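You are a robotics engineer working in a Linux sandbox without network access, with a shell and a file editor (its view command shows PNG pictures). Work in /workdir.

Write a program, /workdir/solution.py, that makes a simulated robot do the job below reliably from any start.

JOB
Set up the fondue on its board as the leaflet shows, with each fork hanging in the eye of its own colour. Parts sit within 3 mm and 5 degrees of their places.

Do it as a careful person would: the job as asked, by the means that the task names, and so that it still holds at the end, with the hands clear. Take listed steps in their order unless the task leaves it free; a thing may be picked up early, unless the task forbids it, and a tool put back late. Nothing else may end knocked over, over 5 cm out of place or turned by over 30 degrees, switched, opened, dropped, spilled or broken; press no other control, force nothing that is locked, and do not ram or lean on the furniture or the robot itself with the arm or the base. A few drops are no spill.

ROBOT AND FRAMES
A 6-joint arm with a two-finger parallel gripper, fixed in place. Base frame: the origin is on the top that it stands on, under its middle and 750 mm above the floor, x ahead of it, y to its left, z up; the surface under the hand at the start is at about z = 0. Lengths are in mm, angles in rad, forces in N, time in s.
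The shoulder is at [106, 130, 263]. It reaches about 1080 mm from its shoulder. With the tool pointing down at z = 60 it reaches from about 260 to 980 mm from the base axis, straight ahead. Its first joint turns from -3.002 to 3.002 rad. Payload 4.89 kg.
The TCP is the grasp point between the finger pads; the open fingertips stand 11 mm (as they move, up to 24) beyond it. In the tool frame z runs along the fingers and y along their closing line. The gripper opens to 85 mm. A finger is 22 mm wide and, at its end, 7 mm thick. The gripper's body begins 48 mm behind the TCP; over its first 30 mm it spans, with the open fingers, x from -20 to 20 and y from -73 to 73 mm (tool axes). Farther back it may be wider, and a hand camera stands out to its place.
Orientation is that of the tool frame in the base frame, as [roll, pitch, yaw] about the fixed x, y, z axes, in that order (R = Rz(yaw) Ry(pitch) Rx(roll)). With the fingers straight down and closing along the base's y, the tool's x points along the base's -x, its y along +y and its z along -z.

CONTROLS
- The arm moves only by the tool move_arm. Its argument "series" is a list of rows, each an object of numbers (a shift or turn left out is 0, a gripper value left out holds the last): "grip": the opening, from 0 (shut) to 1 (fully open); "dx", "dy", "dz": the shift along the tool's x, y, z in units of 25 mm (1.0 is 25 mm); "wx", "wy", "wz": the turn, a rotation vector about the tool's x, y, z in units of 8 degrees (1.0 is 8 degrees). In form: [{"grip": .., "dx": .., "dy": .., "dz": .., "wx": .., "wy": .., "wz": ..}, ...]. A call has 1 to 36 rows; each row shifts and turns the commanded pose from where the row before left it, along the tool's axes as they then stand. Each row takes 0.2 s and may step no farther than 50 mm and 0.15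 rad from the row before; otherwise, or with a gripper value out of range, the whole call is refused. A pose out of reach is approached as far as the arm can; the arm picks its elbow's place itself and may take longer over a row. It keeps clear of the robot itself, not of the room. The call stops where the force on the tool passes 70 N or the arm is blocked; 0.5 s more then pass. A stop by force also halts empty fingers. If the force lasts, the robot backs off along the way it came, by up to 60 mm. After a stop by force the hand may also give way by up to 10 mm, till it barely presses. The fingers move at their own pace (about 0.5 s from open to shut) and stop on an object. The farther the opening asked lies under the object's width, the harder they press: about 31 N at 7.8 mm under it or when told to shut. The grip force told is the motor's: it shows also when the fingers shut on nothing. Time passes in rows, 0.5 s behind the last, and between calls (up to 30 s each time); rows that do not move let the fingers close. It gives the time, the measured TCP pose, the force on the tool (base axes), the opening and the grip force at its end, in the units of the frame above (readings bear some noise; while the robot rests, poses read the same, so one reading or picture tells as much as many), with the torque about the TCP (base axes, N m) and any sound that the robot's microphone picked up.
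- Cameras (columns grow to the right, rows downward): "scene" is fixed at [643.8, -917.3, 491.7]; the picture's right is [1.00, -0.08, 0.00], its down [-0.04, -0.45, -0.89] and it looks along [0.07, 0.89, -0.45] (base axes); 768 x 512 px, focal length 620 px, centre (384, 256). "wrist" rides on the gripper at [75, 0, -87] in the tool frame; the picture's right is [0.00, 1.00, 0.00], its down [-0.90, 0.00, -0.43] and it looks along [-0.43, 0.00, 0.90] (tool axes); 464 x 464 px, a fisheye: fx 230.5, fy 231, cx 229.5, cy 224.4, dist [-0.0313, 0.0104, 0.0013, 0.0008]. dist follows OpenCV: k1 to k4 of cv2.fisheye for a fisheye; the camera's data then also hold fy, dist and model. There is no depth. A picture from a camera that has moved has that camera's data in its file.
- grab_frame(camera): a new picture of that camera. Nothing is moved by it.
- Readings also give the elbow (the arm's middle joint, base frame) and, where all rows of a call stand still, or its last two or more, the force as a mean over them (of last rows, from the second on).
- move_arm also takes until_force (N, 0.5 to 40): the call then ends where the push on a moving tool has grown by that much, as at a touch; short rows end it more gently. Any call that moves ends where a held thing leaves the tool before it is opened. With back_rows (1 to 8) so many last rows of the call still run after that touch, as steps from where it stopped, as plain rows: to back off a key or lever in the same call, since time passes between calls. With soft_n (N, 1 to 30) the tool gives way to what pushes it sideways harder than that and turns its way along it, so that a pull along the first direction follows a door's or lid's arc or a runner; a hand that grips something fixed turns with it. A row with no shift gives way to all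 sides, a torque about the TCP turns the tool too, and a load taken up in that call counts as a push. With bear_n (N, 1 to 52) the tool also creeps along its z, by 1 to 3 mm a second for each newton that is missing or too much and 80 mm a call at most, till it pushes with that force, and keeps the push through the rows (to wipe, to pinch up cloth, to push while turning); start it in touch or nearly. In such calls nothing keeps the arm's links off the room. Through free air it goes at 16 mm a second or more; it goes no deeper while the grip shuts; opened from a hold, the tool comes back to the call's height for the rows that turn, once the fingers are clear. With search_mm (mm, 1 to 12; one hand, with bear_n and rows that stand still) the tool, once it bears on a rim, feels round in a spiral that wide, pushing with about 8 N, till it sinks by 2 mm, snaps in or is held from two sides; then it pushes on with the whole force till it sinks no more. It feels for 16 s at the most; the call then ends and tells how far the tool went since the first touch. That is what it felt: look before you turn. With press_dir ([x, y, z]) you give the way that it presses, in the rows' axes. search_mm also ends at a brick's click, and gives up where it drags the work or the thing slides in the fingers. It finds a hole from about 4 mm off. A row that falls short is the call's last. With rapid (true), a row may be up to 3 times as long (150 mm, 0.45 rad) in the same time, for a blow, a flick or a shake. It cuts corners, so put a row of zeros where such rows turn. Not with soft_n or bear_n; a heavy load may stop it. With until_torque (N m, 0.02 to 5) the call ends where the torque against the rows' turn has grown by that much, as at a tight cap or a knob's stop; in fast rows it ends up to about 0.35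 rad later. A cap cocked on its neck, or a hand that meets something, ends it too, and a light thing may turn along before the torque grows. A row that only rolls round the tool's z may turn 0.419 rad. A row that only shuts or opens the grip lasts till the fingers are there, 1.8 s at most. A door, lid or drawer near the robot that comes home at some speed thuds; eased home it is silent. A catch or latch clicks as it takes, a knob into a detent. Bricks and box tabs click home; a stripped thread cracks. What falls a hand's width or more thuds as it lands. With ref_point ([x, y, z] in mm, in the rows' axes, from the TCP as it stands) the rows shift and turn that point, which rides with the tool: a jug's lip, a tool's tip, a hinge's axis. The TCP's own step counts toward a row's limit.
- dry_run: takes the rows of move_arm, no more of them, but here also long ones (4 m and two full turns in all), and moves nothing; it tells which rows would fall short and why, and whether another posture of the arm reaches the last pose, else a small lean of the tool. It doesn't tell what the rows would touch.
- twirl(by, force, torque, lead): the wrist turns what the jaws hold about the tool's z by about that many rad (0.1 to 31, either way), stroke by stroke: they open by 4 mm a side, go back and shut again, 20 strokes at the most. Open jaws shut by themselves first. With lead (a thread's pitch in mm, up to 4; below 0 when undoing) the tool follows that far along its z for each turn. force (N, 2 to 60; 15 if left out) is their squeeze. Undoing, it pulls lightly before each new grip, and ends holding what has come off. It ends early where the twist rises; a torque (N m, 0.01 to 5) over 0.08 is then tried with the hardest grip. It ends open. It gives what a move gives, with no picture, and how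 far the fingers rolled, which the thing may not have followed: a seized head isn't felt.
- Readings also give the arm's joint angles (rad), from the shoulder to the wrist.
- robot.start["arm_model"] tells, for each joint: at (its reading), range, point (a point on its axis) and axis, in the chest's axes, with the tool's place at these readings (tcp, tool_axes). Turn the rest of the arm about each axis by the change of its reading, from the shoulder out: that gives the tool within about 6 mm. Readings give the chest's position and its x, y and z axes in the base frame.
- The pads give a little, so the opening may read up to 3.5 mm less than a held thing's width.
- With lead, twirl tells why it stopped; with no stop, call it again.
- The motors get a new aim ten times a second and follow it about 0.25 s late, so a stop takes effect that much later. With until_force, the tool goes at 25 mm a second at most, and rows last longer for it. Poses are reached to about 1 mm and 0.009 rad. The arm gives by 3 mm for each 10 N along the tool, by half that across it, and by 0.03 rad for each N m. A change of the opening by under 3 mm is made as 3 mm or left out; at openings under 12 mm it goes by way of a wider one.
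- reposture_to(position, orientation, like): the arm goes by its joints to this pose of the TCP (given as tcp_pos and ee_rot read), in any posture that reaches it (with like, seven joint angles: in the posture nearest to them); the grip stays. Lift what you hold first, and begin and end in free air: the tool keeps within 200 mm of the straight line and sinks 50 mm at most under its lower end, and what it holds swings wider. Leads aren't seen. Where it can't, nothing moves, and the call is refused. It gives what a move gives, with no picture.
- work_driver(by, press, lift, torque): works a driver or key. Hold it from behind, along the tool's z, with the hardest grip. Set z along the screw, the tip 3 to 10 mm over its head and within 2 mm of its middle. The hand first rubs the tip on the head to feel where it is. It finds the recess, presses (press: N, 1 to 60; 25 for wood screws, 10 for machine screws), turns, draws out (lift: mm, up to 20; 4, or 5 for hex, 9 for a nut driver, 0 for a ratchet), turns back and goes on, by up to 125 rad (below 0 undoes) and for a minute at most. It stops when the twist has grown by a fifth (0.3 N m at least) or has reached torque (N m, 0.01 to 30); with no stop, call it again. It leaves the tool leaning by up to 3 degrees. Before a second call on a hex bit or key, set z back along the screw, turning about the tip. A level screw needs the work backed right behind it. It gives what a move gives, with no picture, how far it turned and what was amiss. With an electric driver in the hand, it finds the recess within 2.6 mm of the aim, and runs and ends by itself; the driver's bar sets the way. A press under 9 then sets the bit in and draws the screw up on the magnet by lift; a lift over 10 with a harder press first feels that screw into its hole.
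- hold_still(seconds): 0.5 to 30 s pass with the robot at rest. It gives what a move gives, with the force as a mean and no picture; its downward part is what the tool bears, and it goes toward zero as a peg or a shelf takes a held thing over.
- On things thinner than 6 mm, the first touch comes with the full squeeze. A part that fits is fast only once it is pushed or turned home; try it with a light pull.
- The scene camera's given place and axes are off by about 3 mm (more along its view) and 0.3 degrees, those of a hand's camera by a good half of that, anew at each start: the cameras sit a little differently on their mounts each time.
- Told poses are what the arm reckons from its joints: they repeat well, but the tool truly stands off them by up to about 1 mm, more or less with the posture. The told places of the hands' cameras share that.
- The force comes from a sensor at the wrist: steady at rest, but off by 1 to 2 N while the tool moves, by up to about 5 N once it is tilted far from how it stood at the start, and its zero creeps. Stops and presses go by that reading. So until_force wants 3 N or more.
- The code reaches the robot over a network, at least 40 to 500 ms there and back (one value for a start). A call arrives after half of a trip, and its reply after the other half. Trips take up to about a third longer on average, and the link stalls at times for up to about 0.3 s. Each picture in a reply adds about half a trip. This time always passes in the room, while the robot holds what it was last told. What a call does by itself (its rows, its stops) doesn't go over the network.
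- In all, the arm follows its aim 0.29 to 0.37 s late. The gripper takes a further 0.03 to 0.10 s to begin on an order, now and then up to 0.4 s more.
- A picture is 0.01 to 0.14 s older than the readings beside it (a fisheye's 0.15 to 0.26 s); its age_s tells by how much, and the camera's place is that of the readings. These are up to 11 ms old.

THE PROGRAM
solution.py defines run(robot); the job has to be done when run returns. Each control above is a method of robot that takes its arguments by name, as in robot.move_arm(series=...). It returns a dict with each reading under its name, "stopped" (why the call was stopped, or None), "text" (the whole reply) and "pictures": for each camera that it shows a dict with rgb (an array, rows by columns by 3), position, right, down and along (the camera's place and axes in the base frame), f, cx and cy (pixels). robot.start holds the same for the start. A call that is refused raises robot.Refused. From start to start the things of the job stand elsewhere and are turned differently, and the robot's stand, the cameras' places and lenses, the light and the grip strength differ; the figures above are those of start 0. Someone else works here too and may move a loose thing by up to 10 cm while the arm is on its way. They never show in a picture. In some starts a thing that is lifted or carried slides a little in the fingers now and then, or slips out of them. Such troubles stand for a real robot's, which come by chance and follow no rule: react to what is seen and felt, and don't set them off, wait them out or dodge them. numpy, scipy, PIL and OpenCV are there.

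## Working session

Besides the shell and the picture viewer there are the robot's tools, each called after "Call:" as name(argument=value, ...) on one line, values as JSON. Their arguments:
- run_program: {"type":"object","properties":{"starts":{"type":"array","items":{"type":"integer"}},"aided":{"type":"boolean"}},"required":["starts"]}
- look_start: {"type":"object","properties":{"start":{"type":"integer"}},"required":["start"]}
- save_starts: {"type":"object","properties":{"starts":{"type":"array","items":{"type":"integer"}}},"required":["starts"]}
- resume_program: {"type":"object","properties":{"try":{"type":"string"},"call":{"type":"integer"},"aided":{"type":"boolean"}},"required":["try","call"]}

Start 0 reads:
clock: 0.0
tcp_pos: [638.6, -60.3, 321.5]
ee_rot: [-3.141, 0.0, 3.142]
contact_force: [0.0, 0.0, 0.0]
wrist_torque: [0.0, 0.0, 0.0]
finger_gap: 85.1
finger_force: 0.1
joint angles: [-0.337, 0.216, 0.0, 1.653, 1.869, 1.571, -0.337]
elbow: [147.8, -23.0, 677.9]
chest position: [0.1, -0.1, 262.8]
chest axes: [[1.0, 0.0002, 0.0], [-0.0002, 1.0, 0.0], [0.0, 0.0, 1.0]]
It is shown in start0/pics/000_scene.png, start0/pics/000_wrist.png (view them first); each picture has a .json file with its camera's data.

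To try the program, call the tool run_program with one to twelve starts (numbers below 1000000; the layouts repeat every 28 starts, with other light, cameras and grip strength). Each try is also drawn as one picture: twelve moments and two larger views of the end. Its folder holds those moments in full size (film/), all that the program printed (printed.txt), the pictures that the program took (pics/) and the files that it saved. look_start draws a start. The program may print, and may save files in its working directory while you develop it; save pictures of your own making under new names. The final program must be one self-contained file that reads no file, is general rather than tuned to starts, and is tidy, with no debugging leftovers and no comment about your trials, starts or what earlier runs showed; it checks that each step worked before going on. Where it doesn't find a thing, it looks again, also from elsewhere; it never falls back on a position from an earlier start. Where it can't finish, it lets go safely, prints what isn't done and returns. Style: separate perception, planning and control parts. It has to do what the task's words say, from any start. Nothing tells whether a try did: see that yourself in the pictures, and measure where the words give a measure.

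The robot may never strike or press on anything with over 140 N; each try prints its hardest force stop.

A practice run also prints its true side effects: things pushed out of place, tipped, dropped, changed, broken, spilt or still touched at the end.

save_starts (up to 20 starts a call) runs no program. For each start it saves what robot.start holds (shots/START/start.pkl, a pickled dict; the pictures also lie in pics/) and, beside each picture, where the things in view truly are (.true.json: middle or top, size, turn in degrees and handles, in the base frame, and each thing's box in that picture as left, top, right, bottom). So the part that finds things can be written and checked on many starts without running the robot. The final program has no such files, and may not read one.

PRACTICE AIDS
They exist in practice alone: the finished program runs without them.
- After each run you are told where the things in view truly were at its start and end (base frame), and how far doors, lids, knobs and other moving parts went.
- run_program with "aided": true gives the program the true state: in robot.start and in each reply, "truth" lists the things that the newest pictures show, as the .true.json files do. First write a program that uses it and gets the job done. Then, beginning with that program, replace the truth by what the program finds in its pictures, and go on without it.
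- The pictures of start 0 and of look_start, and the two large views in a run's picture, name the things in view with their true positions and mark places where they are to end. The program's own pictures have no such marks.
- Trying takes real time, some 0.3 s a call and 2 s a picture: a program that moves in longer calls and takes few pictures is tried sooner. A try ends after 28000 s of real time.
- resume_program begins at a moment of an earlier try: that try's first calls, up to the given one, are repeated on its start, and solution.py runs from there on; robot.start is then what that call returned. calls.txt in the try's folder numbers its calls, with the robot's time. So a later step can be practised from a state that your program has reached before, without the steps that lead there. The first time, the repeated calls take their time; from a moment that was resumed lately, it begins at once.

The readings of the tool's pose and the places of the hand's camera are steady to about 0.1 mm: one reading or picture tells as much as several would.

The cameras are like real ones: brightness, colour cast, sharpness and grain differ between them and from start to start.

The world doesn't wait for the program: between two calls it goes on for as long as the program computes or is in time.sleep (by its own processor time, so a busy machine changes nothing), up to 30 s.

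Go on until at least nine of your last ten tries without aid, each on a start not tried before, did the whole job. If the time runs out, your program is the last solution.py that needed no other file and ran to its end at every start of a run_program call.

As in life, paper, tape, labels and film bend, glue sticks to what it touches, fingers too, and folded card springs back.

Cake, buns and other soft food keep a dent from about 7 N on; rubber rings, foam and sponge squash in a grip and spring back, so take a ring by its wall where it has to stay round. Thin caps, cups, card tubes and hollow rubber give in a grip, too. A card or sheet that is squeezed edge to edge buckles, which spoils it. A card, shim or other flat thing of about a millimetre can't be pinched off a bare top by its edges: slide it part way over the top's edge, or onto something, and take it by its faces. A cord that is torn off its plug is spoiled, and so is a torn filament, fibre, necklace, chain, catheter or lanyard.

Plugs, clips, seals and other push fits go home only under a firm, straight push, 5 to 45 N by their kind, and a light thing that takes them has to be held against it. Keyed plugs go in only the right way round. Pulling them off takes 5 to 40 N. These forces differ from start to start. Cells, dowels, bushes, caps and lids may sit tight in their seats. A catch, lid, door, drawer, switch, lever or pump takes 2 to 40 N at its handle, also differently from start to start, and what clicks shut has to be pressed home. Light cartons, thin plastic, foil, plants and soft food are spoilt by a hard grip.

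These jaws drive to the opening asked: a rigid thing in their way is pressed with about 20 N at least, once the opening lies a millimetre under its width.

```bash
cd /workdir; ls -laR . | head -50; cat start0/pics/*.json; nproc; free -g
```

```text
.:
total 16
drwxr-xr-x  4 agent agent 4096 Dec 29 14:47 .
drwxr-xr-x 22 root  root  4096 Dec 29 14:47 ..
drwxr-xr-x  2 agent agent 4096 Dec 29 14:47 pics
drwxr-xr-x  3 agent agent 4096 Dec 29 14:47 start0

./pics:
total 8
drwxr-xr-x 2 agent agent 4096 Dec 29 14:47 .
drwxr-xr-x 4 agent agent 4096 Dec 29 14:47 ..

./start0:
total 12
drwxr-xr-x 3 agent agent 4096 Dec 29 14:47 .
drwxr-xr-x 4 agent agent 4096 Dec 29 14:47 ..
drwxr-xr-x 2 agent agent 4096 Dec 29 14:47 pics

./start0/pics:
total 996
drwxr-xr-x 2 agent agent   4096 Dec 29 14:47 .
drwxr-xr-x 3 agent agent   4096 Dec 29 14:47 ..
-rw-r--r-- 1 agent agent    196 Jan  1  1970 000_scene.json
-rw-r--r-- 1 agent agent 658089 Jan  1  1970 000_scene.png
-rw-r--r-- 1 agent agent    268 Jan  1  1970 000_wrist.json
-rw-r--r-- 1 agent agent 341326 Jan  1  1970 000_wrist.png
{"position": [643.8, -917.3, 491.7], "right": [0.9968, -0.0802, 0.0], "down": [-0.0365, -0.4534, -0.8905], "along": [0.0715, 0.8877, -0.4549], "f": 620.4, "cx": 384.0, "cy": 256.0, "age_s": 0.073}{"position": [563.1, -60.0, 407.8], "right": [-0.0013, 1.0, -0.0018], "down": [0.903, 0.0019, 0.4296], "along": [0.4296, -0.0011, -0.903], "f": 230.5, "cx": 229.5, "cy": 224.4, "fy": 231.0, "dist": [-0.0313, 0.0104, 0.0013, 0.0008], "model": "fisheye", "age_s": 0.231}2
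               total        used        free      shared  buff/cache   available
Mem:               3           0           3           0           0           3
Swap:              0           0           0
```

View /workdir/start0/pics/000_scene.png

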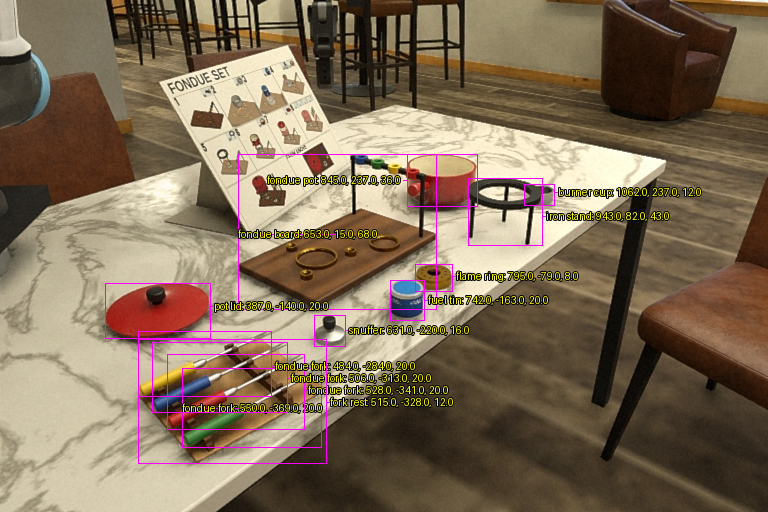

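View /workdir/start0/pics/000_wrist.png

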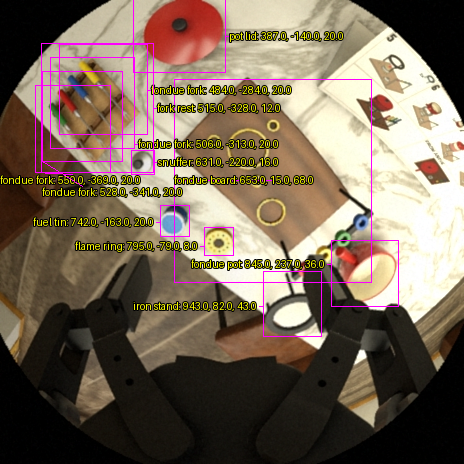

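Call:
save_starts(starts=[0,1,2,3,4,5,6,7,8,9,10,11,12,13,14,15,16,17,18,19])

```text
shots/0: start.pkl, pics/000_scene.true.json, pics/000_wrist.true.json
shots/1: start.pkl, pics/000_scene.true.json, pics/000_wrist.true.json
shots/2: start.pkl, pics/000_scene.true.json, pics/000_wrist.true.json
shots/3: start.pkl, pics/000_scene.true.json, pics/000_wrist.true.json
shots/4: start.pkl, pics/000_scene.true.json, pics/000_wrist.true.json
shots/5: start.pkl, pics/000_scene.true.json, pics/000_wrist.true.json
shots/6: start.pkl, pics/000_scene.true.json, pics/000_wrist.true.json
shots/7: start.pkl, pics/000_scene.true.json, pics/000_wrist.true.json
shots/8: start.pkl, pics/000_scene.true.json, pics/000_wrist.true.json
shots/9: start.pkl, pics/000_scene.true.json, pics/000_wrist.true.json
shots/10: start.pkl, pics/000_scene.true.json, pics/000_wrist.true.json
shots/11: start.pkl, pics/000_scene.true.json, pics/000_wrist.true.json
shots/12: start.pkl, pics/000_scene.true.json, pics/000_wrist.true.json
shots/13: start.pkl, pics/000_scene.true.json, pics/000_wrist.true.json
shots/14: start.pkl, pics/000_scene.true.json, pics/000_wrist.true.json
shots/15: start.pkl, pics/000_scene.true.json, pics/000_wrist.true.json
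shots/16: start.pkl, pics/000_scene.true.json, pics/000_wrist.true.json
shots/17: start.pkl, pics/000_scene.true.json, pics/000_wrist.true.json
shots/18: start.pkl, pics/000_scene.true.json, pics/000_wrist.true.json
shots/19: start.pkl, pics/000_scene.true.json, pics/000_wrist.true.json
```

Call:
look_start(start=1)

```text
clock: 0.0
tcp_pos: [524.0, -370.4, 277.9]
ee_rot: [3.141, 0.0, -3.141]
contact_force: [0.0, 0.0, 0.0]
wrist_torque: [0.0, 0.0, 0.0]
finger_gap: 85.2
finger_force: 0.0
joint angles: [-0.901, 0.279, 0.0, 1.689, 1.969, 1.571, -0.901]
elbow: [138.2, -87.0, 672.0]
chest position: [0.1, -0.1, 263.0]
chest axes: [[1.0, 0.0, 0.0], [0.0, 1.0, 0.0], [0.0, 0.0, 1.0]]
pictures: runs/002_start1/pics/000_scene.png, runs/002_start1/pics/000_wrist.png
```

Call:
save_starts(starts=[20,21,22,23,24,25,26,27])

```text
shots/20: start.pkl, pics/000_scene.true.json, pics/000_wrist.true.json
shots/21: start.pkl, pics/000_scene.true.json, pics/000_wrist.true.json
shots/22: start.pkl, pics/000_scene.true.json, pics/000_wrist.true.json
shots/23: start.pkl, pics/000_scene.true.json, pics/000_wrist.true.json
shots/24: start.pkl, pics/000_scene.true.json, pics/000_wrist.true.json
shots/25: start.pkl, pics/000_scene.true.json, pics/000_wrist.true.json
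shots/26: start.pkl, pics/000_scene.true.json, pics/000_wrist.true.json
shots/27: start.pkl, pics/000_scene.true.json, pics/000_wrist.true.json
```

```bash
cd /workdir; ls shots/0 shots/0/pics; cat shots/0/pics/000_scene.true.json; echo; cat shots/0/pics/000_wrist.true.json; python3 -c "
import pickle
d=pickle.load(open('shots/0/start.pkl','rb'))
for k,v in d.items():
    if k!='pictures': print(k,v)
for k,v in d['pictures'].items(): print(k,{a:(b if a!='rgb' else b.shape) for a,b in v.items()})
"; python3 -c "import cv2,scipy,numpy,sys;print(cv2.__version__,scipy.__version__,numpy.__version__,sys.version)"; pip list 2>/dev/null; which gcc g++ cc
```

```text
shots/0:
pics
start.pkl

shots/0/pics:
000_scene.json
000_scene.png
000_scene.true.json
000_wrist.json
000_wrist.png
000_wrist.true.json
{"time_s": 0.0, "things": [{"name": "fondue board", "centre": [653.0, 15.0, 68.0], "size": [300.0, 180.0, 135.0], "yaw": 46.0, "tilt": 0, "foot_top_z": [0.0, 135.0], "box": [238, 154, 436, 309]}, {"name": "burner cup", "centre": [1062.0, 237.0, 12.0], "size": [58.0, 58.0, 24.0], "yaw": -122.0, "tilt": 0, "foot_top_z": [0.0, 24.0], "box": [524, 184, 554, 205]}, {"name": "fuel tin", "centre": [742.0, -163.0, 20.0], "size": [48.0, 48.0, 40.0], "yaw": 51.0, "tilt": 0, "foot_top_z": [0.0, 40.0], "box": [390, 280, 424, 320]}, {"name": "flame ring", "centre": [795.0, -79.0, 8.0], "size": [57.0, 57.0, 16.0], "yaw": 93.0, "tilt": 0, "foot_top_z": [0.0, 16.0], "box": [415, 264, 452, 291]}, {"name": "snuffer", "centre": [631.0, -220.0, 16.0], "size": [42.0, 42.0, 31.0], "yaw": 136.0, "tilt": 0, "foot_top_z": [0.0, 31.0], "box": [314, 315, 345, 346]}, {"name": "iron stand", "centre": [943.0, 82.0, 43.0], "size": [128.0, 128.0, 86.0], "yaw": -140.0, "tilt": 0, "foot_top_z": [0.0, 86.0], "box":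 [468, 178, 542, 245]}, {"name": "fondue pot", "centre": [845.0, 237.0, 36.0], "size": [140.0, 201.0, 72.0], "yaw": -35.0, "tilt": 0, "foot_top_z": [0.0, 72.0], "box": [407, 154, 477, 206]}, {"name": "pot lid", "centre": [387.0, -140.0, 20.0], "size": [142.0, 142.0, 39.0], "yaw": 23.0, "tilt": 0, "foot_top_z": [0.0, 39.0], "box": [105, 283, 210, 338]}, {"name": "fondue fork", "centre": [550.0, -369.0, 20.0], "size": [14.0, 14.0, 176.0], "yaw": -52.0, "tilt": 90, "foot_top_z": [13.0, 27.0], "box": [182, 368, 321, 447]}, {"name": "fondue fork", "centre": [528.0, -341.0, 20.0], "size": [14.0, 14.0, 176.0], "yaw": -52.0, "tilt": 90, "foot_top_z": [13.0, 27.0], "box": [167, 354, 304, 429]}, {"name": "fondue fork", "centre": [506.0, -313.0, 20.0], "size": [14.0, 14.0, 176.0], "yaw": -52.0, "tilt": 90, "foot_top_z": [13.0, 27.0], "box": [152, 342, 287, 412]}, {"name": "fondue fork", "centre": [484.0, -284.0, 20.0], "size": [14.0, 14.0, 176.0], "yaw": -52.0, "tilt": 90, "foot_top_z": [13.0, 27.0], "box": [138, 331, 271, 396]}, {"name": "fork rest", "centre": [515.0, -328.0, 12.0], "size": [170.0, 144.0, 24.0], "yaw": -142.0, "tilt": 0, "foot_top_z": [0.0, 24.0], "box": [138, 339, 326, 463]}]}
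{"time_s": 0.0, "things": [{"name": "fondue board", "centre": [653.0, 15.0, 68.0], "size": [300.0, 180.0, 135.0], "yaw": 46.0, "tilt": 0, "foot_top_z": [0.0, 135.0], "box": [174, 79, 371, 282]}, {"name": "burner cup", "centre": [1062.0, 237.0, 12.0], "size": [58.0, 58.0, 24.0], "yaw": -122.0, "tilt": 0, "foot_top_z": [0.0, 24.0]}, {"name": "fuel tin", "centre": [742.0, -163.0, 20.0], "size": [48.0, 48.0, 40.0], "yaw": 51.0, "tilt": 0, "foot_top_z": [0.0, 40.0], "box": [160, 205, 189, 236]}, {"name": "flame ring", "centre": [795.0, -79.0, 8.0], "size": [57.0, 57.0, 16.0], "yaw": 93.0, "tilt": 0, "foot_top_z": [0.0, 16.0], "box": [204, 227, 233, 255]}, {"name": "snuffer", "centre": [631.0, -220.0, 16.0], "size": [42.0, 42.0, 31.0], "yaw": 136.0, "tilt": 0, "foot_top_z": [0.0, 31.0], "box": [131, 150, 154, 174]}, {"name": "iron stand", "centre": [943.0, 82.0, 43.0], "size": [128.0, 128.0, 86.0], "yaw": -140.0, "tilt": 0, "foot_top_z": [0.0, 86.0], "box": [263, 271, 321, 336]}, {"name": "fondue pot", "centre": [845.0, 237.0, 36.0], "size": [140.0, 201.0, 72.0], "yaw": -35.0, "tilt": 0, "foot_top_z": [0.0, 72.0], "box": [331, 240, 398, 306]}, {"name": "pot lid", "centre": [387.0, -140.0, 20.0], "size": [142.0, 142.0, 39.0], "yaw": 23.0, "tilt": 0, "foot_top_z": [0.0, 39.0], "box": [133, -4, 225, 72]}, {"name": "fondue fork", "centre": [550.0, -369.0, 20.0], "size": [14.0, 14.0, 176.0], "yaw": -52.0, "tilt": 90, "foot_top_z": [13.0, 27.0], "box": [35, 85, 110, 172]}, {"name": "fondue fork", "centre": [528.0, -341.0, 20.0], "size": [14.0, 14.0, 176.0], "yaw": -52.0, "tilt": 90, "foot_top_z": [13.0, 27.0], "box": [42, 71, 122, 161]}, {"name": "fondue fork", "centre": [506.0, -313.0, 20.0], "size": [14.0, 14.0, 176.0], "yaw": -52.0, "tilt": 90, "foot_top_z": [13.0, 27.0], "box":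 [50, 57, 134, 148]}, {"name": "fondue fork", "centre": [484.0, -284.0, 20.0], "size": [14.0, 14.0, 176.0], "yaw": -52.0, "tilt": 90, "foot_top_z": [13.0, 27.0], "box": [59, 44, 147, 134]}, {"name": "fork rest", "centre": [515.0, -328.0, 12.0], "size": [170.0, 144.0, 24.0], "yaw": -142.0, "tilt": 0, "foot_top_z": [0.0, 24.0], "box": [41, 43, 153, 172]}]}stopped None
text clock: 0.0
tcp_pos: [638.6, -60.3, 321.5]
ee_rot: [-3.141, 0.0, 3.142]
contact_force: [0.0, 0.0, 0.0]
wrist_torque: [0.0, 0.0, 0.0]
finger_gap: 85.1
finger_force: 0.1
joint angles: [-0.337, 0.216, 0.0, 1.653, 1.869, 1.571, -0.337]
elbow: [147.8, -23.0, 677.9]
chest position: [0.1, -0.1, 262.8]
chest axes: [[1.0, 0.0002, 0.0], [-0.0002, 1.0, 0.0], [0.0, 0.0, 1.0]]
clock 0.0
tcp_pos [638.6, -60.3, 321.5]
ee_rot [-3.141, 0.0, 3.142]
contact_force [0.0, 0.0, 0.0]
wrist_torque [0.0, 0.0, 0.0]
finger_gap 85.1
finger_force 0.1
joint angles [-0.337, 0.216, 0.0, 1.653, 1.869, 1.571, -0.337]
elbow [147.8, -23.0, 677.9]
chest position [0.1, -0.1, 262.8]
chest axes [[1.0, 0.0002, 0.0], [-0.0002, 1.0, 0.0], [0.0, 0.0, 1.0]]
arm_model {'at': [-0.33632, 0.2159, 0.0, 1.65213, 1.86872, 1.57132, -0.33667], 'range': [[-2.96706, 2.96706], [-1.65806, 1.95477], [0.0, 0.0], [0.03491, 2.86234], [-1.15192, 4.76475], [-2.96706, 2.96706], [-3.05433, 3.05433]], 'point': [[60.0, 0.0, 0.0], [105.5, 130.3, 0.0], [105.5, 130.3, 0.0], [148.3, -23.5, 415.2], [502.1, -147.2, 300.3], [544.0, -27.3, 300.3], [638.5, -60.3, 200.4]], 'axis': [[0.0, 0.0, 1.0], [0.33, 0.944, 0.0], [0.0, 0.0, 0.0], [0.33, 0.944, 0.0], [-0.33, -0.944, 0.0], [-0.944, 0.33, -0.0007], [0.0005, -0.0006, -1.0]], 'slides': [False, False, False, False, False, False, False], 'tcp': [638.5, -60.4, 58.4], 'tool_axes': [[-1.0, -0.0004, -0.0005], [-0.0004, 1.0, -0.0006], [0.0005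, -0.0006, -1.0]]}
scene {'position': array([ 643.8, -917.3,  491.7]), 'right': array([ 0.9968, -0.0802,  0.    ]), 'down': array([-0.0365, -0.4534, -0.8905]), 'along': array([ 0.0715,  0.8877, -0.4549]), 'f': 620.4, 'cx': 384.0, 'cy': 256.0, 'age_s': 0.073, 'rgb': (512, 768, 3)}
wrist {'position': array([563.1, -60. , 407.8]), 'right': array([-0.0013,  1.    , -0.0018]), 'down': array([0.903 , 0.0019, 0.4296]), 'along': array([ 0.4296, -0.0011, -0.903 ]), 'f': 230.5, 'cx': 229.5, 'cy': 224.4, 'fy': 231.0, 'dist': array([-0.0313,  0.0104,  0.0013,  0.0008]), 'model': 'fisheye', 'age_s': 0.231, 'rgb': (464, 464, 3)}
4.12.0 1.16.1 2.3.5 3.13.15 (main, Aug  5 2026, 12:25:43) [GCC 15.3.0]which: no gcc in (/usr/local/sbin:/usr/local/bin:/usr/sbin:/usr/bin:/sbin:/bin)
which: no g++ in (/usr/local/sbin:/usr/local/bin:/usr/sbin:/usr/bin:/sbin:/bin)
which: no cc in (/usr/local/sbin:/usr/local/bin:/usr/sbin:/usr/bin:/sbin:/bin)
```

View /workdir/runs/002_start1/pics/000_scene.png

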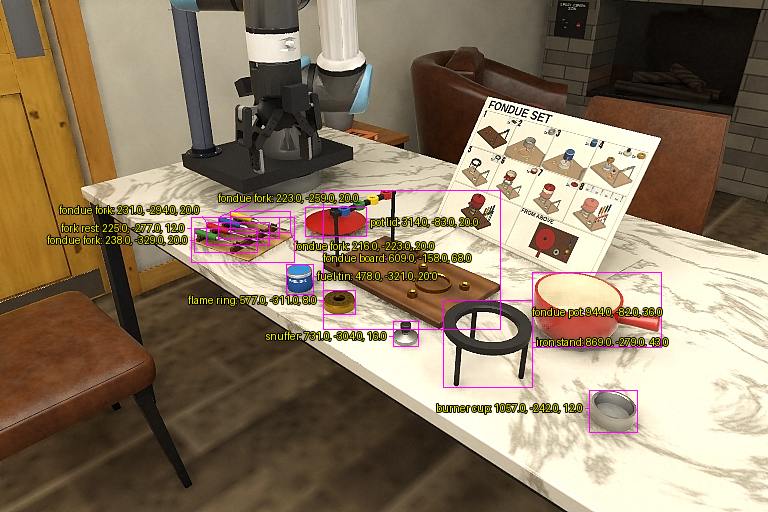

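View /workdir/runs/002_start1/pics/000_wrist.png

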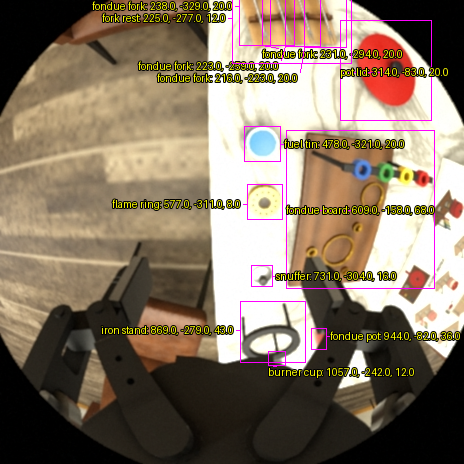

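```bash
cd /workdir; mkdir -p v; cat > mont.py <<'E'
import cv2, numpy as np, sys
def montage(ims, cols, scale=1.0, labels=None):
    out=[]
    h=max(i.shape[0] for i in ims); w=max(i.shape[1] for i in ims)
    for k,im in enumerate(ims):
        c=np.zeros((h,w,3),np.uint8); c[:im.shape[0],:im.shape[1]]=im if im.ndim==3 else im[...,None]
        c=cv2.resize(c,None,fx=scale,fy=scale,interpolation=cv2.INTER_AREA if scale<1 else cv2.INTER_CUBIC)
        if labels: cv2.putText(c,str(labels[k]),(3,15),0,0.5,(0,255,255),1)
        out.append(c)
    while len(out)%cols: out.append(np.zeros_like(out[0]))
    return np.vstack([np.hstack(out[i:i+cols]) for i in range(0,len(out),cols)])
E
python3 -c "
from mont import *
for g in range(3):
    r=list(range(g*12,min(28,g*12+12)))
    cv2.imwrite(f'v/sc{g}.png',montage([cv2.imread(f'shots/{i}/pics/000_scene.png') for i in r],3,0.8,r))
    cv2.imwrite(f'v/wr{g}.png',montage([cv2.imread(f'shots/{i}/pics/000_wrist.png') for i in r],4,1,r))
"
python3 -c "
import json,pickle,numpy as np
for i in range(28):
    t=json.load(open(f'shots/{i}/pics/000_scene.true.json'))['things']
    d=pickle.load(open(f'shots/{i}/start.pkl','rb'))
    print(i,'tcp',d['tcp_pos'],'cam',d['pictures']['scene']['position'],d['pictures']['scene']['f'],d['pictures']['wrist']['f'])
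    print('   ',' | '.join(f\"{x['name'].split()[-1]} {x['centre'][0]:.0f},{x['centre'][1]:.0f} y{x['yaw']:.0f}\" for x in t))
    print('   ',' '.join(str([int(a) for a in x['size']]) for x in t), t[0]['foot_top_z'])
"
```

```text
0 tcp [638.6, -60.3, 321.5] cam [ 643.8 -917.3  491.7] 620.4 230.5
    board 653,15 y46 | cup 1062,237 y-122 | tin 742,-163 y51 | ring 795,-79 y93 | snuffer 631,-220 y136 | stand 943,82 y-140 | pot 845,237 y-35 | lid 387,-140 y23 | fork 550,-369 y-52 | fork 528,-341 y-52 | fork 506,-313 y-52 | fork 484,-284 y-52 | rest 515,-328 y-142
    [300, 180, 135] [58, 58, 24] [48, 48, 40] [57, 57, 16] [42, 42, 31] [128, 128, 86] [140, 201, 72] [142, 142, 39] [14, 14, 176] [14, 14, 176] [14, 14, 176] [14, 14, 176] [170, 144, 24] [0.0, 135.0]
1 tcp [524.0, -370.4, 277.9] cam [1255.8 -902.1  575.6] 591.9 230.5
    board 609,-158 y180 | cup 1057,-242 y-158 | tin 478,-321 y165 | ring 577,-311 y-17 | snuffer 731,-304 y-33 | stand 869,-279 y54 | pot 944,-82 y98 | lid 314,-83 y3 | fork 238,-329 y-78 | fork 231,-294 y-78 | fork 223,-259 y-78 | fork 216,-223 y-78 | rest 225,-277 y-168
    [300, 180, 135] [58, 58, 24] [48, 48, 40] [57, 57, 16] [42, 42, 31] [128, 128, 86] [140, 201, 72] [142, 142, 39] [14, 14, 176] [14, 14, 176] [14, 14, 176] [14, 14, 176] [170, 144, 24] [0.0, 135.0]
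2 tcp [563.2, -234.2, 319.4] cam [-366.3 -440.7  575.2] 556.7 230.5
    board 469,-140 y1 | cup 1018,-290 y-113 | tin 579,-337 y-60 | ring 432,-385 y2 | snuffer 868,-360 y-119 | stand 740,-348 y-71 | pot 850,-136 y102 | lid 207,-82 y13 | fork 140,-392 y-99 | fork 146,-356 y-99 | fork 151,-321 y-99 | fork 156,-285 y-99 | leaflet 583,123 y-4
    [300, 180, 135] [58, 58, 24] [48, 48, 40] [57, 57, 16] [42, 42, 31] [128, 128, 86] [140, 201, 72] [142, 142, 39] [14, 14, 176] [14, 14, 176] [14, 14, 176] [14, 14, 176] [420, 193, 265] [0.0, 135.0]
3 tcp [460.5, -251.7, 350.7] cam [ -342.  -1059.9   700.4] 703.4 230.5
    board 552,-159 y-5 | cup 961,-313 y-127 | tin 453,-335 y-137 | ring 595,-348 y-13 | snuffer 329,-335 y-5 | stand 778,-351 y82 | pot 854,-162 y102 | lid 248,-133 y26 | fork 184,-384 y-91 | fork 184,-348 y-91 | fork 185,-312 y-91 | fork 185,-276 y-91
    [300, 180, 135] [58, 58, 24] [48, 48, 40] [57, 57, 16] [42, 42, 31] [128, 128, 86] [140, 201, 72] [142, 142, 39] [14, 14, 176] [14, 14, 176] [14, 14, 176] [14, 14, 176] [0.0, 135.0]
4 tcp [596.7, -43.8, 248.8] cam [1620.8 -179.8  554.5] 632.1 230.5
    board 650,-3 y45 | cup 1082,228 y76 | tin 696,-189 y40 | ring 785,-100 y73 | snuffer 836,-41 y137 | stand 955,112 y-31 | pot 833,280 y152 | lid 380,-127 y45 | fork 522,-292 y-47 | fork 497,-265 y-47 | fork 473,-239 y-47 | fork 448,-213 y-47 | rest 484,-254 y-137 | leaflet 548,366 y34
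    [300, 180, 135] [58, 58, 24] [48, 48, 40] [57, 57, 16] [42, 42, 31] [128, 128, 86] [140, 201, 72] [142, 142, 39] [14, 14, 176] [14, 14, 176] [14, 14, 176] [14, 14, 176] [170, 144, 24] [420, 193, 265] [0.0, 135.0]
5 tcp [250.9, -447.8, 302.8] cam [-333.6 -683.6  557.9] 569.5 230.5
    board 497,-220 y4 | cup 830,-404 y153 | tin 373,-395 y-34 | ring 461,-393 y86 | snuffer 560,-407 y-81 | stand 695,-436 y-174 | pot 804,-195 y-90 | lid 226,-200 y1 | fork 127,-437 y-104 | fork 136,-402 y-104 | fork 145,-367 y-104 | fork 154,-332 y-104 | rest 139,-384 y166
    [300, 180, 135] [58, 58, 24] [48, 48, 40] [57, 57, 16] [42, 42, 31] [128, 128, 86] [140, 201, 72] [142, 142, 39] [14, 14, 176] [14, 14, 176] [14, 14, 176] [14, 14, 176] [170, 144, 24] [0.0, 135.0]
6 tcp [339.2, -334.8, 339.1] cam [1427.6 -581.8  493.1] 672.1 230.5
    board 516,-116 y11 | cup 954,-262 y-150 | tin 478,-304 y66 | ring 347,-313 y-93 | snuffer 658,-312 y-174 | stand 802,-337 y78 | pot 874,-81 y82 | lid 220,-73 y13 | fork 176,-345 y-102 | fork 184,-309 y-102 | fork 191,-274 y-102 | fork 199,-239 y-102 | rest 185,-291 y168
    [300, 180, 135] [58, 58, 24] [48, 48, 40] [57, 57, 16] [42, 42, 31] [128, 128, 86] [140, 201, 72] [142, 142, 39] [14, 14, 176] [14, 14, 176] [14, 14, 176] [14, 14, 176] [170, 144, 24] [0.0, 135.0]
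7 tcp [595.5, -228.0, 312.9] cam [1981.2  371.9  400. ] 703.4 230.5
    board 645,69 y49 | cup 1077,217 y160 | tin 668,-141 y-106 | ring 754,-44 y41 | snuffer 838,57 y16 | stand 931,139 y-138 | pot 861,306 y131 | lid 430,-131 y49 | fork 574,-324 y-54 | fork 552,-295 y-54 | fork 531,-266 y-54 | fork 510,-237 y-54 | rest 540,-282 y-144
    [300, 180, 135] [58, 58, 24] [48, 48, 40] [57, 57, 16] [42, 42, 31] [128, 128, 86] [140, 201, 72] [142, 142, 39] [14, 14, 176] [14, 14, 176] [14, 14, 176] [14, 14, 176] [170, 144, 24] [0.0, 135.0]
8 tcp [339.1, -537.0, 348.3] cam [1376.9 -493.9  520.7] 648.6 230.5
    board 492,-157 y-8 | cup 873,-319 y155 | tin 356,-395 y80 | ring 455,-388 y-85 | snuffer 525,-315 y72 | stand 706,-363 y-2 | pot 815,-141 y84 | lid 222,-135 y-79 | fork 221,-397 y-89 | fork 221,-361 y-89 | fork 220,-325 y-89 | fork 220,-289 y-89 | rest 219,-343 y-179
    [300, 180, 135] [58, 58, 24] [48, 48, 40] [57, 57, 16] [42, 42, 31] [128, 128, 86] [140, 201, 72] [142, 142, 39] [14, 14, 176] [14, 14, 176] [14, 14, 176] [14, 14, 176] [170, 144, 24] [0.0, 135.0]
9 tcp [405.7, -240.2, 288.8] cam [ 1056.2 -1266.4   594. ] 606.5 230.5
    board 469,-410 y171 | cup 956,-527 y92 | tin 566,-624 y-138 | ring 435,-621 y161 | snuffer 308,-572 y113 | stand 792,-586 y10 | pot 801,-403 y96 | lid 197,-338 y26 | fork 139,-605 y-78 | fork 131,-570 y-78 | fork 123,-535 y-78 | fork 116,-500 y-78 | leaflet 615,-119 y-11
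    [300, 180, 135] [58, 58, 24] [48, 48, 40] [57, 57, 16] [42, 42, 31] [128, 128, 86] [140, 201, 72] [142, 142, 39] [14, 14, 176] [14, 14, 176] [14, 14, 176] [14, 14, 176] [420, 193, 265] [0.0, 135.0]
10 tcp [431.0, -12.0, 259.6] cam [1267.8 -927.   356. ] 636.5 230.5
    board 539,-148 y0 | cup 989,-322 y-74 | tin 387,-338 y-15 | ring 470,-335 y114 | snuffer 551,-383 y-149 | stand 817,-358 y77 | pot 849,-145 y106 | lid 250,-68 y-112 | fork 216,-351 y-102 | fork 223,-315 y-102 | fork 230,-280 y-102 | fork 238,-245 y-102 | leaflet 608,115 y-8 | rest 225,-297 y168
    [300, 180, 135] [58, 58, 24] [48, 48, 40] [57, 57, 16] [42, 42, 31] [128, 128, 86] [140, 201, 72] [142, 142, 39] [14, 14, 176] [14, 14, 176] [14, 14, 176] [14, 14, 176] [420, 193, 265] [170, 144, 24] [0.0, 135.0]
11 tcp [542.2, 93.2, 314.3] cam [1597.4  433.6  491. ] 633.6 230.5
    board 637,24 y50 | cup 1047,345 y174 | tin 900,43 y56 | ring 765,-79 y59 | snuffer 714,-149 y24 | stand 971,139 y52 | pot 850,292 y155 | lid 353,-77 y80 | fork 562,-357 y-53 | fork 540,-329 y-53 | fork 518,-300 y-53 | fork 496,-272 y-53 | leaflet 585,372 y47
    [300, 180, 135] [58, 58, 24] [48, 48, 40] [57, 57, 16] [42, 42, 31] [128, 128, 86] [140, 201, 72] [142, 142, 39] [14, 14, 176] [14, 14, 176] [14, 14, 176] [14, 14, 176] [420, 193, 265] [0.0, 135.0]
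12 tcp [559.3, 74.1, 304.8] cam [1473.  -521.5  437.6] 649.0 230.5
    board 584,-56 y178 | cup 1012,-232 y76 | tin 577,-242 y32 | ring 686,-246 y31 | snuffer 412,-253 y19 | stand 839,-252 y1 | pot 933,-53 y99 | lid 298,-39 y20 | fork 256,-285 y-93 | fork 257,-249 y-93 | fork 259,-213 y-93 | fork 261,-177 y-93 | leaflet 677,195 y-1
    [300, 180, 135] [58, 58, 24] [48, 48, 40] [57, 57, 16] [42, 42, 31] [128, 128, 86] [140, 201, 72] [142, 142, 39] [14, 14, 176] [14, 14, 176] [14, 14, 176] [14, 14, 176] [420, 193, 265] [0.0, 135.0]
13 tcp [528.3, -219.5, 296.9] cam [ 112.2 -767.6  491.2] 702.9 230.5
    board 552,-15 y43 | cup 1019,190 y-64 | tin 565,-201 y31 | ring 658,-176 y77 | snuffer 781,-17 y99 | stand 902,36 y-48 | pot 848,201 y-46 | lid 315,-154 y39 | fork 480,-321 y-37 | fork 451,-300 y-37 | fork 422,-278 y-37 | fork 393,-257 y-37 | rest 435,-291 y-127
    [300, 180, 135] [58, 58, 24] [48, 48, 40] [57, 57, 16] [42, 42, 31] [128, 128, 86] [140, 201, 72] [142, 142, 39] [14, 14, 176] [14, 14, 176] [14, 14, 176] [14, 14, 176] [170, 144, 24] [0.0, 135.0]
14 tcp [424.5, -165.3, 325.8] cam [-146.1 -906.4  563.3] 660.6 230.5
    board 509,-169 y3 | cup 956,-358 y-5 | tin 319,-319 y-136 | ring 424,-363 y-86 | snuffer 536,-343 y120 | stand 774,-345 y-81 | pot 908,-129 y-83 | lid 214,-121 y-31 | fork 168,-373 y-95 | fork 171,-337 y-95 | fork 174,-302 y-95 | fork 177,-266 y-95 | leaflet 582,111 y0 | rest 171,-319 y175
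    [300, 180, 135] [58, 58, 24] [48, 48, 40] [57, 57, 16] [42, 42, 31] [128, 128, 86] [140, 201, 72] [142, 142, 39] [14, 14, 176] [14, 14, 176] [14, 14, 176] [14, 14, 176] [420, 193, 265] [170, 144, 24] [0.0, 135.0]
15 tcp [421.6, -407.6, 281.3] cam [2017.6  266.7  529.2] 703.4 230.5
    board 573,-10 y43 | cup 959,180 y92 | tin 637,-219 y69 | ring 824,-87 y57 | snuffer 731,-69 y105 | stand 907,21 y128 | pot 878,331 y123 | lid 337,-137 y57 | fork 449,-429 y-72 | fork 438,-395 y-72 | fork 426,-361 y-72 | fork 415,-327 y-72 | rest 430,-379 y-162
    [300, 180, 135] [58, 58, 24] [48, 48, 40] [57, 57, 16] [42, 42, 31] [128, 128, 86] [140, 201, 72] [142, 142, 39] [14, 14, 176] [14, 14, 176] [14, 14, 176] [14, 14, 176] [170, 144, 24] [0.0, 135.0]
16 tcp [268.2, -579.1, 263.3] cam [ 1337.7 -1523.5   495.8] 703.4 230.5
    board 477,-426 y-2 | cup 950,-551 y-119 | tin 318,-612 y-178 | ring 458,-603 y84 | snuffer 593,-635 y-81 | stand 769,-574 y-100 | pot 801,-391 y100 | lid 203,-293 y-27 | fork 159,-610 y-98 | fork 164,-575 y-98 | fork 168,-539 y-98 | fork 173,-503 y-98 | rest 164,-557 y172
    [300, 180, 135] [58, 58, 24] [48, 48, 40] [57, 57, 16] [42, 42, 31] [128, 128, 86] [140, 201, 72] [142, 142, 39] [14, 14, 176] [14, 14, 176] [14, 14, 176] [14, 14, 176] [170, 144, 24] [0.0, 135.0]
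17 tcp [461.9, 399.2, 288.8] cam [1500.5  408.9  493.3] 663.2 230.5
    board 610,43 y41 | cup 972,200 y132 | tin 632,-170 y153 | ring 740,-130 y128 | snuffer 812,-6 y-119 | stand 919,68 y50 | pot 823,257 y-62 | lid 419,-157 y42 | fork 553,-345 y-55 | fork 532,-316 y-55 | fork 511,-287 y-55 | fork 490,-257 y-55 | leaflet 582,359 y44
    [300, 180, 135] [58, 58, 24] [48, 48, 40] [57, 57, 16] [42, 42, 31] [128, 128, 86] [140, 201, 72] [142, 142, 39] [14, 14, 176] [14, 14, 176] [14, 14, 176] [14, 14, 176] [420, 193, 265] [0.0, 135.0]
18 tcp [512.9, 117.7, 345.9] cam [1249.2 -797.   471.1] 627.2 230.5
    board 569,-68 y7 | cup 999,-287 y-95 | tin 501,-273 y-134 | ring 600,-255 y-168 | snuffer 678,-292 y148 | stand 880,-203 y4 | pot 868,-31 y99 | lid 271,-43 y-8 | fork 290,-268 y-92 | fork 291,-232 y-92 | fork 292,-196 y-92 | fork 293,-160 y-92 | leaflet 677,200 y-2
    [300, 180, 135] [58, 58, 24] [48, 48, 40] [57, 57, 16] [42, 42, 31] [128, 128, 86] [140, 201, 72] [142, 142, 39] [14, 14, 176] [14, 14, 176] [14, 14, 176] [14, 14, 176] [420, 193, 265] [0.0, 135.0]
19 tcp [206.0, -429.3, 278.0] cam [ 1331.9 -1005.5   433.8] 679.1 230.5
    board 486,-430 y-12 | cup 964,-511 y93 | tin 364,-628 y45 | ring 452,-628 y103 | snuffer 568,-623 y10 | stand 762,-612 y45 | pot 806,-421 y87 | lid 210,-339 y-19 | fork 149,-615 y-80 | fork 143,-580 y-80 | fork 137,-544 y-80 | fork 131,-509 y-80 | rest 138,-563 y-170
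    [300, 180, 135] [58, 58, 24] [48, 48, 40] [57, 57, 16] [42, 42, 31] [128, 128, 86] [140, 201, 72] [142, 142, 39] [14, 14, 176] [14, 14, 176] [14, 14, 176] [14, 14, 176] [170, 144, 24] [0.0, 135.0]
20 tcp [495.2, 119.7, 353.2] cam [1315.5 -894.3  369.8] 638.2 230.5
    board 602,-122 y-5 | cup 1048,-247 y-166 | tin 512,-335 y-85 | ring 635,-310 y16 | snuffer 714,-302 y-1 | stand 863,-285 y-24 | pot 933,-99 y81 | lid 323,23 y-85 | fork 342,-281 y-81 | fork 336,-245 y-81 | fork 331,-210 y-81 | fork 325,-174 y-81 | leaflet 740,173 y-15
    [300, 180, 135] [58, 58, 24] [48, 48, 40] [57, 57, 16] [42, 42, 31] [128, 128, 86] [140, 201, 72] [142, 142, 39] [14, 14, 176] [14, 14, 176] [14, 14, 176] [14, 14, 176] [420, 193, 265] [0.0, 135.0]
21 tcp [324.6, -319.1, 311.4] cam [-130.2 -939.1  373.6] 703.4 230.5
    board 601,-187 y-7 | cup 995,-313 y94 | tin 474,-392 y-53 | ring 564,-363 y-21 | snuffer 668,-393 y169 | stand 819,-380 y-3 | pot 909,-151 y69 | lid 330,-57 y21 | fork 253,-316 y-58 | fork 234,-285 y-58 | fork 215,-255 y-58 | fork 196,-224 y-58 | rest 223,-271 y-148
    [300, 180, 135] [58, 58, 24] [48, 48, 40] [57, 57, 16] [42, 42, 31] [128, 128, 86] [140, 201, 72] [142, 142, 39] [14, 14, 176] [14, 14, 176] [14, 14, 176] [14, 14, 176] [170, 144, 24] [0.0, 135.0]
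22 tcp [397.0, -354.0, 269.4] cam [1754.2 -924.7  522.7] 703.4 230.5
    board 644,-195 y-168 | cup 1044,-294 y110 | tin 531,-379 y-156 | ring 639,-370 y149 | snuffer 777,-387 y144 | stand 915,-356 y176 | pot 952,-155 y-89 | lid 384,-137 y7 | fork 284,-366 y-84 | fork 280,-331 y-84 | fork 277,-295 y-84 | fork 273,-259 y-84 | rest 276,-313 y-174
    [300, 180, 135] [58, 58, 24] [48, 48, 40] [57, 57, 16] [42, 42, 31] [128, 128, 86] [140, 201, 72] [142, 142, 39] [14, 14, 176] [14, 14, 176] [14, 14, 176] [14, 14, 176] [170, 144, 24] [0.0, 135.0]
23 tcp [529.7, -148.3, 349.5] cam [1886.  557.  386.] 703.4 230.5
    board 670,-1 y41 | cup 1064,206 y-147 | tin 535,95 y-83 | ring 709,-198 y-24 | snuffer 988,267 y-61 | stand 936,117 y46 | pot 861,312 y129 | lid 343,-54 y-69 | fork 502,-286 y-75 | fork 493,-251 y-75 | fork 484,-216 y-75 | fork 475,-181 y-75 | rest 486,-234 y-165
    [300, 180, 135] [58, 58, 24] [48, 48, 40] [57, 57, 16] [42, 42, 31] [128, 128, 86] [140, 201, 72] [142, 142, 39] [14, 14, 176] [14, 14, 176] [14, 14, 176] [14, 14, 176] [170, 144, 24] [0.0, 135.0]
24 tcp [536.0, 248.0, 341.5] cam [ 252.9 -790.8  534.2] 638.6 230.5
    board 630,53 y48 | cup 1059,176 y75 | tin 681,-141 y58 | ring 809,-60 y-154 | snuffer 845,37 y-64 | stand 948,110 y48 | pot 875,292 y138 | lid 417,-107 y43 | fork 581,-316 y-45 | fork 556,-290 y-45 | fork 531,-265 y-45 | fork 505,-239 y-45 | leaflet 518,340 y32
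    [300, 180, 135] [58, 58, 24] [48, 48, 40] [57, 57, 16] [42, 42, 31] [128, 128, 86] [140, 201, 72] [142, 142, 39] [14, 14, 176] [14, 14, 176] [14, 14, 176] [14, 14, 176] [420, 193, 265] [0.0, 135.0]
25 tcp [457.9, 75.5, 307.2] cam [1881.4  454.9  644.7] 703.4 230.5
    board 658,11 y-135 | cup 1076,234 y0 | tin 686,-219 y-137 | ring 764,-100 y-100 | snuffer 870,-25 y56 | stand 959,117 y30 | pot 850,263 y130 | lid 372,-98 y18 | fork 543,-269 y-42 | fork 516,-245 y-42 | fork 489,-221 y-42 | fork 463,-197 y-42 | leaflet 477,303 y35 | rest 501,-234 y-132
    [300, 180, 135] [58, 58, 24] [48, 48, 40] [57, 57, 16] [42, 42, 31] [128, 128, 86] [140, 201, 72] [142, 142, 39] [14, 14, 176] [14, 14, 176] [14, 14, 176] [14, 14, 176] [420, 193, 265] [170, 144, 24] [0.0, 135.0]
26 tcp [598.1, -167.8, 300.8] cam [1655.4  153.4  369.1] 611.6 230.5
    board 654,32 y45 | cup 1082,213 y59 | tin 805,-7 y-35 | ring 701,-141 y-112 | snuffer 879,19 y98 | stand 965,112 y-150 | pot 882,307 y-30 | lid 364,-22 y-45 | fork 514,-313 y-38 | fork 485,-291 y-38 | fork 457,-269 y-38 | fork 428,-247 y-38 | rest 470,-282 y-128
    [300, 180, 135] [58, 58, 24] [48, 48, 40] [57, 57, 16] [42, 42, 31] [128, 128, 86] [140, 201, 72] [142, 142, 39] [14, 14, 176] [14, 14, 176] [14, 14, 176] [14, 14, 176] [170, 144, 24] [0.0, 135.0]
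27 tcp [539.8, -69.4, 297.5] cam [1643.3  326.1  368. ] 675.9 230.5
    board 681,42 y40 | cup 1083,241 y-121 | tin 684,-194 y126 | ring 775,-111 y-81 | snuffer 859,-3 y97 | stand 957,135 y169 | pot 856,311 y141 | lid 442,-94 y60 | fork 581,-309 y-45 | fork 555,-283 y-45 | fork 530,-258 y-45 | fork 504,-232 y-45 | rest 541,-272 y-135
    [300, 180, 135] [58, 58, 24] [48, 48, 40] [57, 57, 16] [42, 42, 31] [128, 128, 86] [140, 201, 72] [142, 142, 39] [14, 14, 176] [14, 14, 176] [14, 14, 176] [14, 14, 176] [170, 144, 24] [0.0, 135.0]
```

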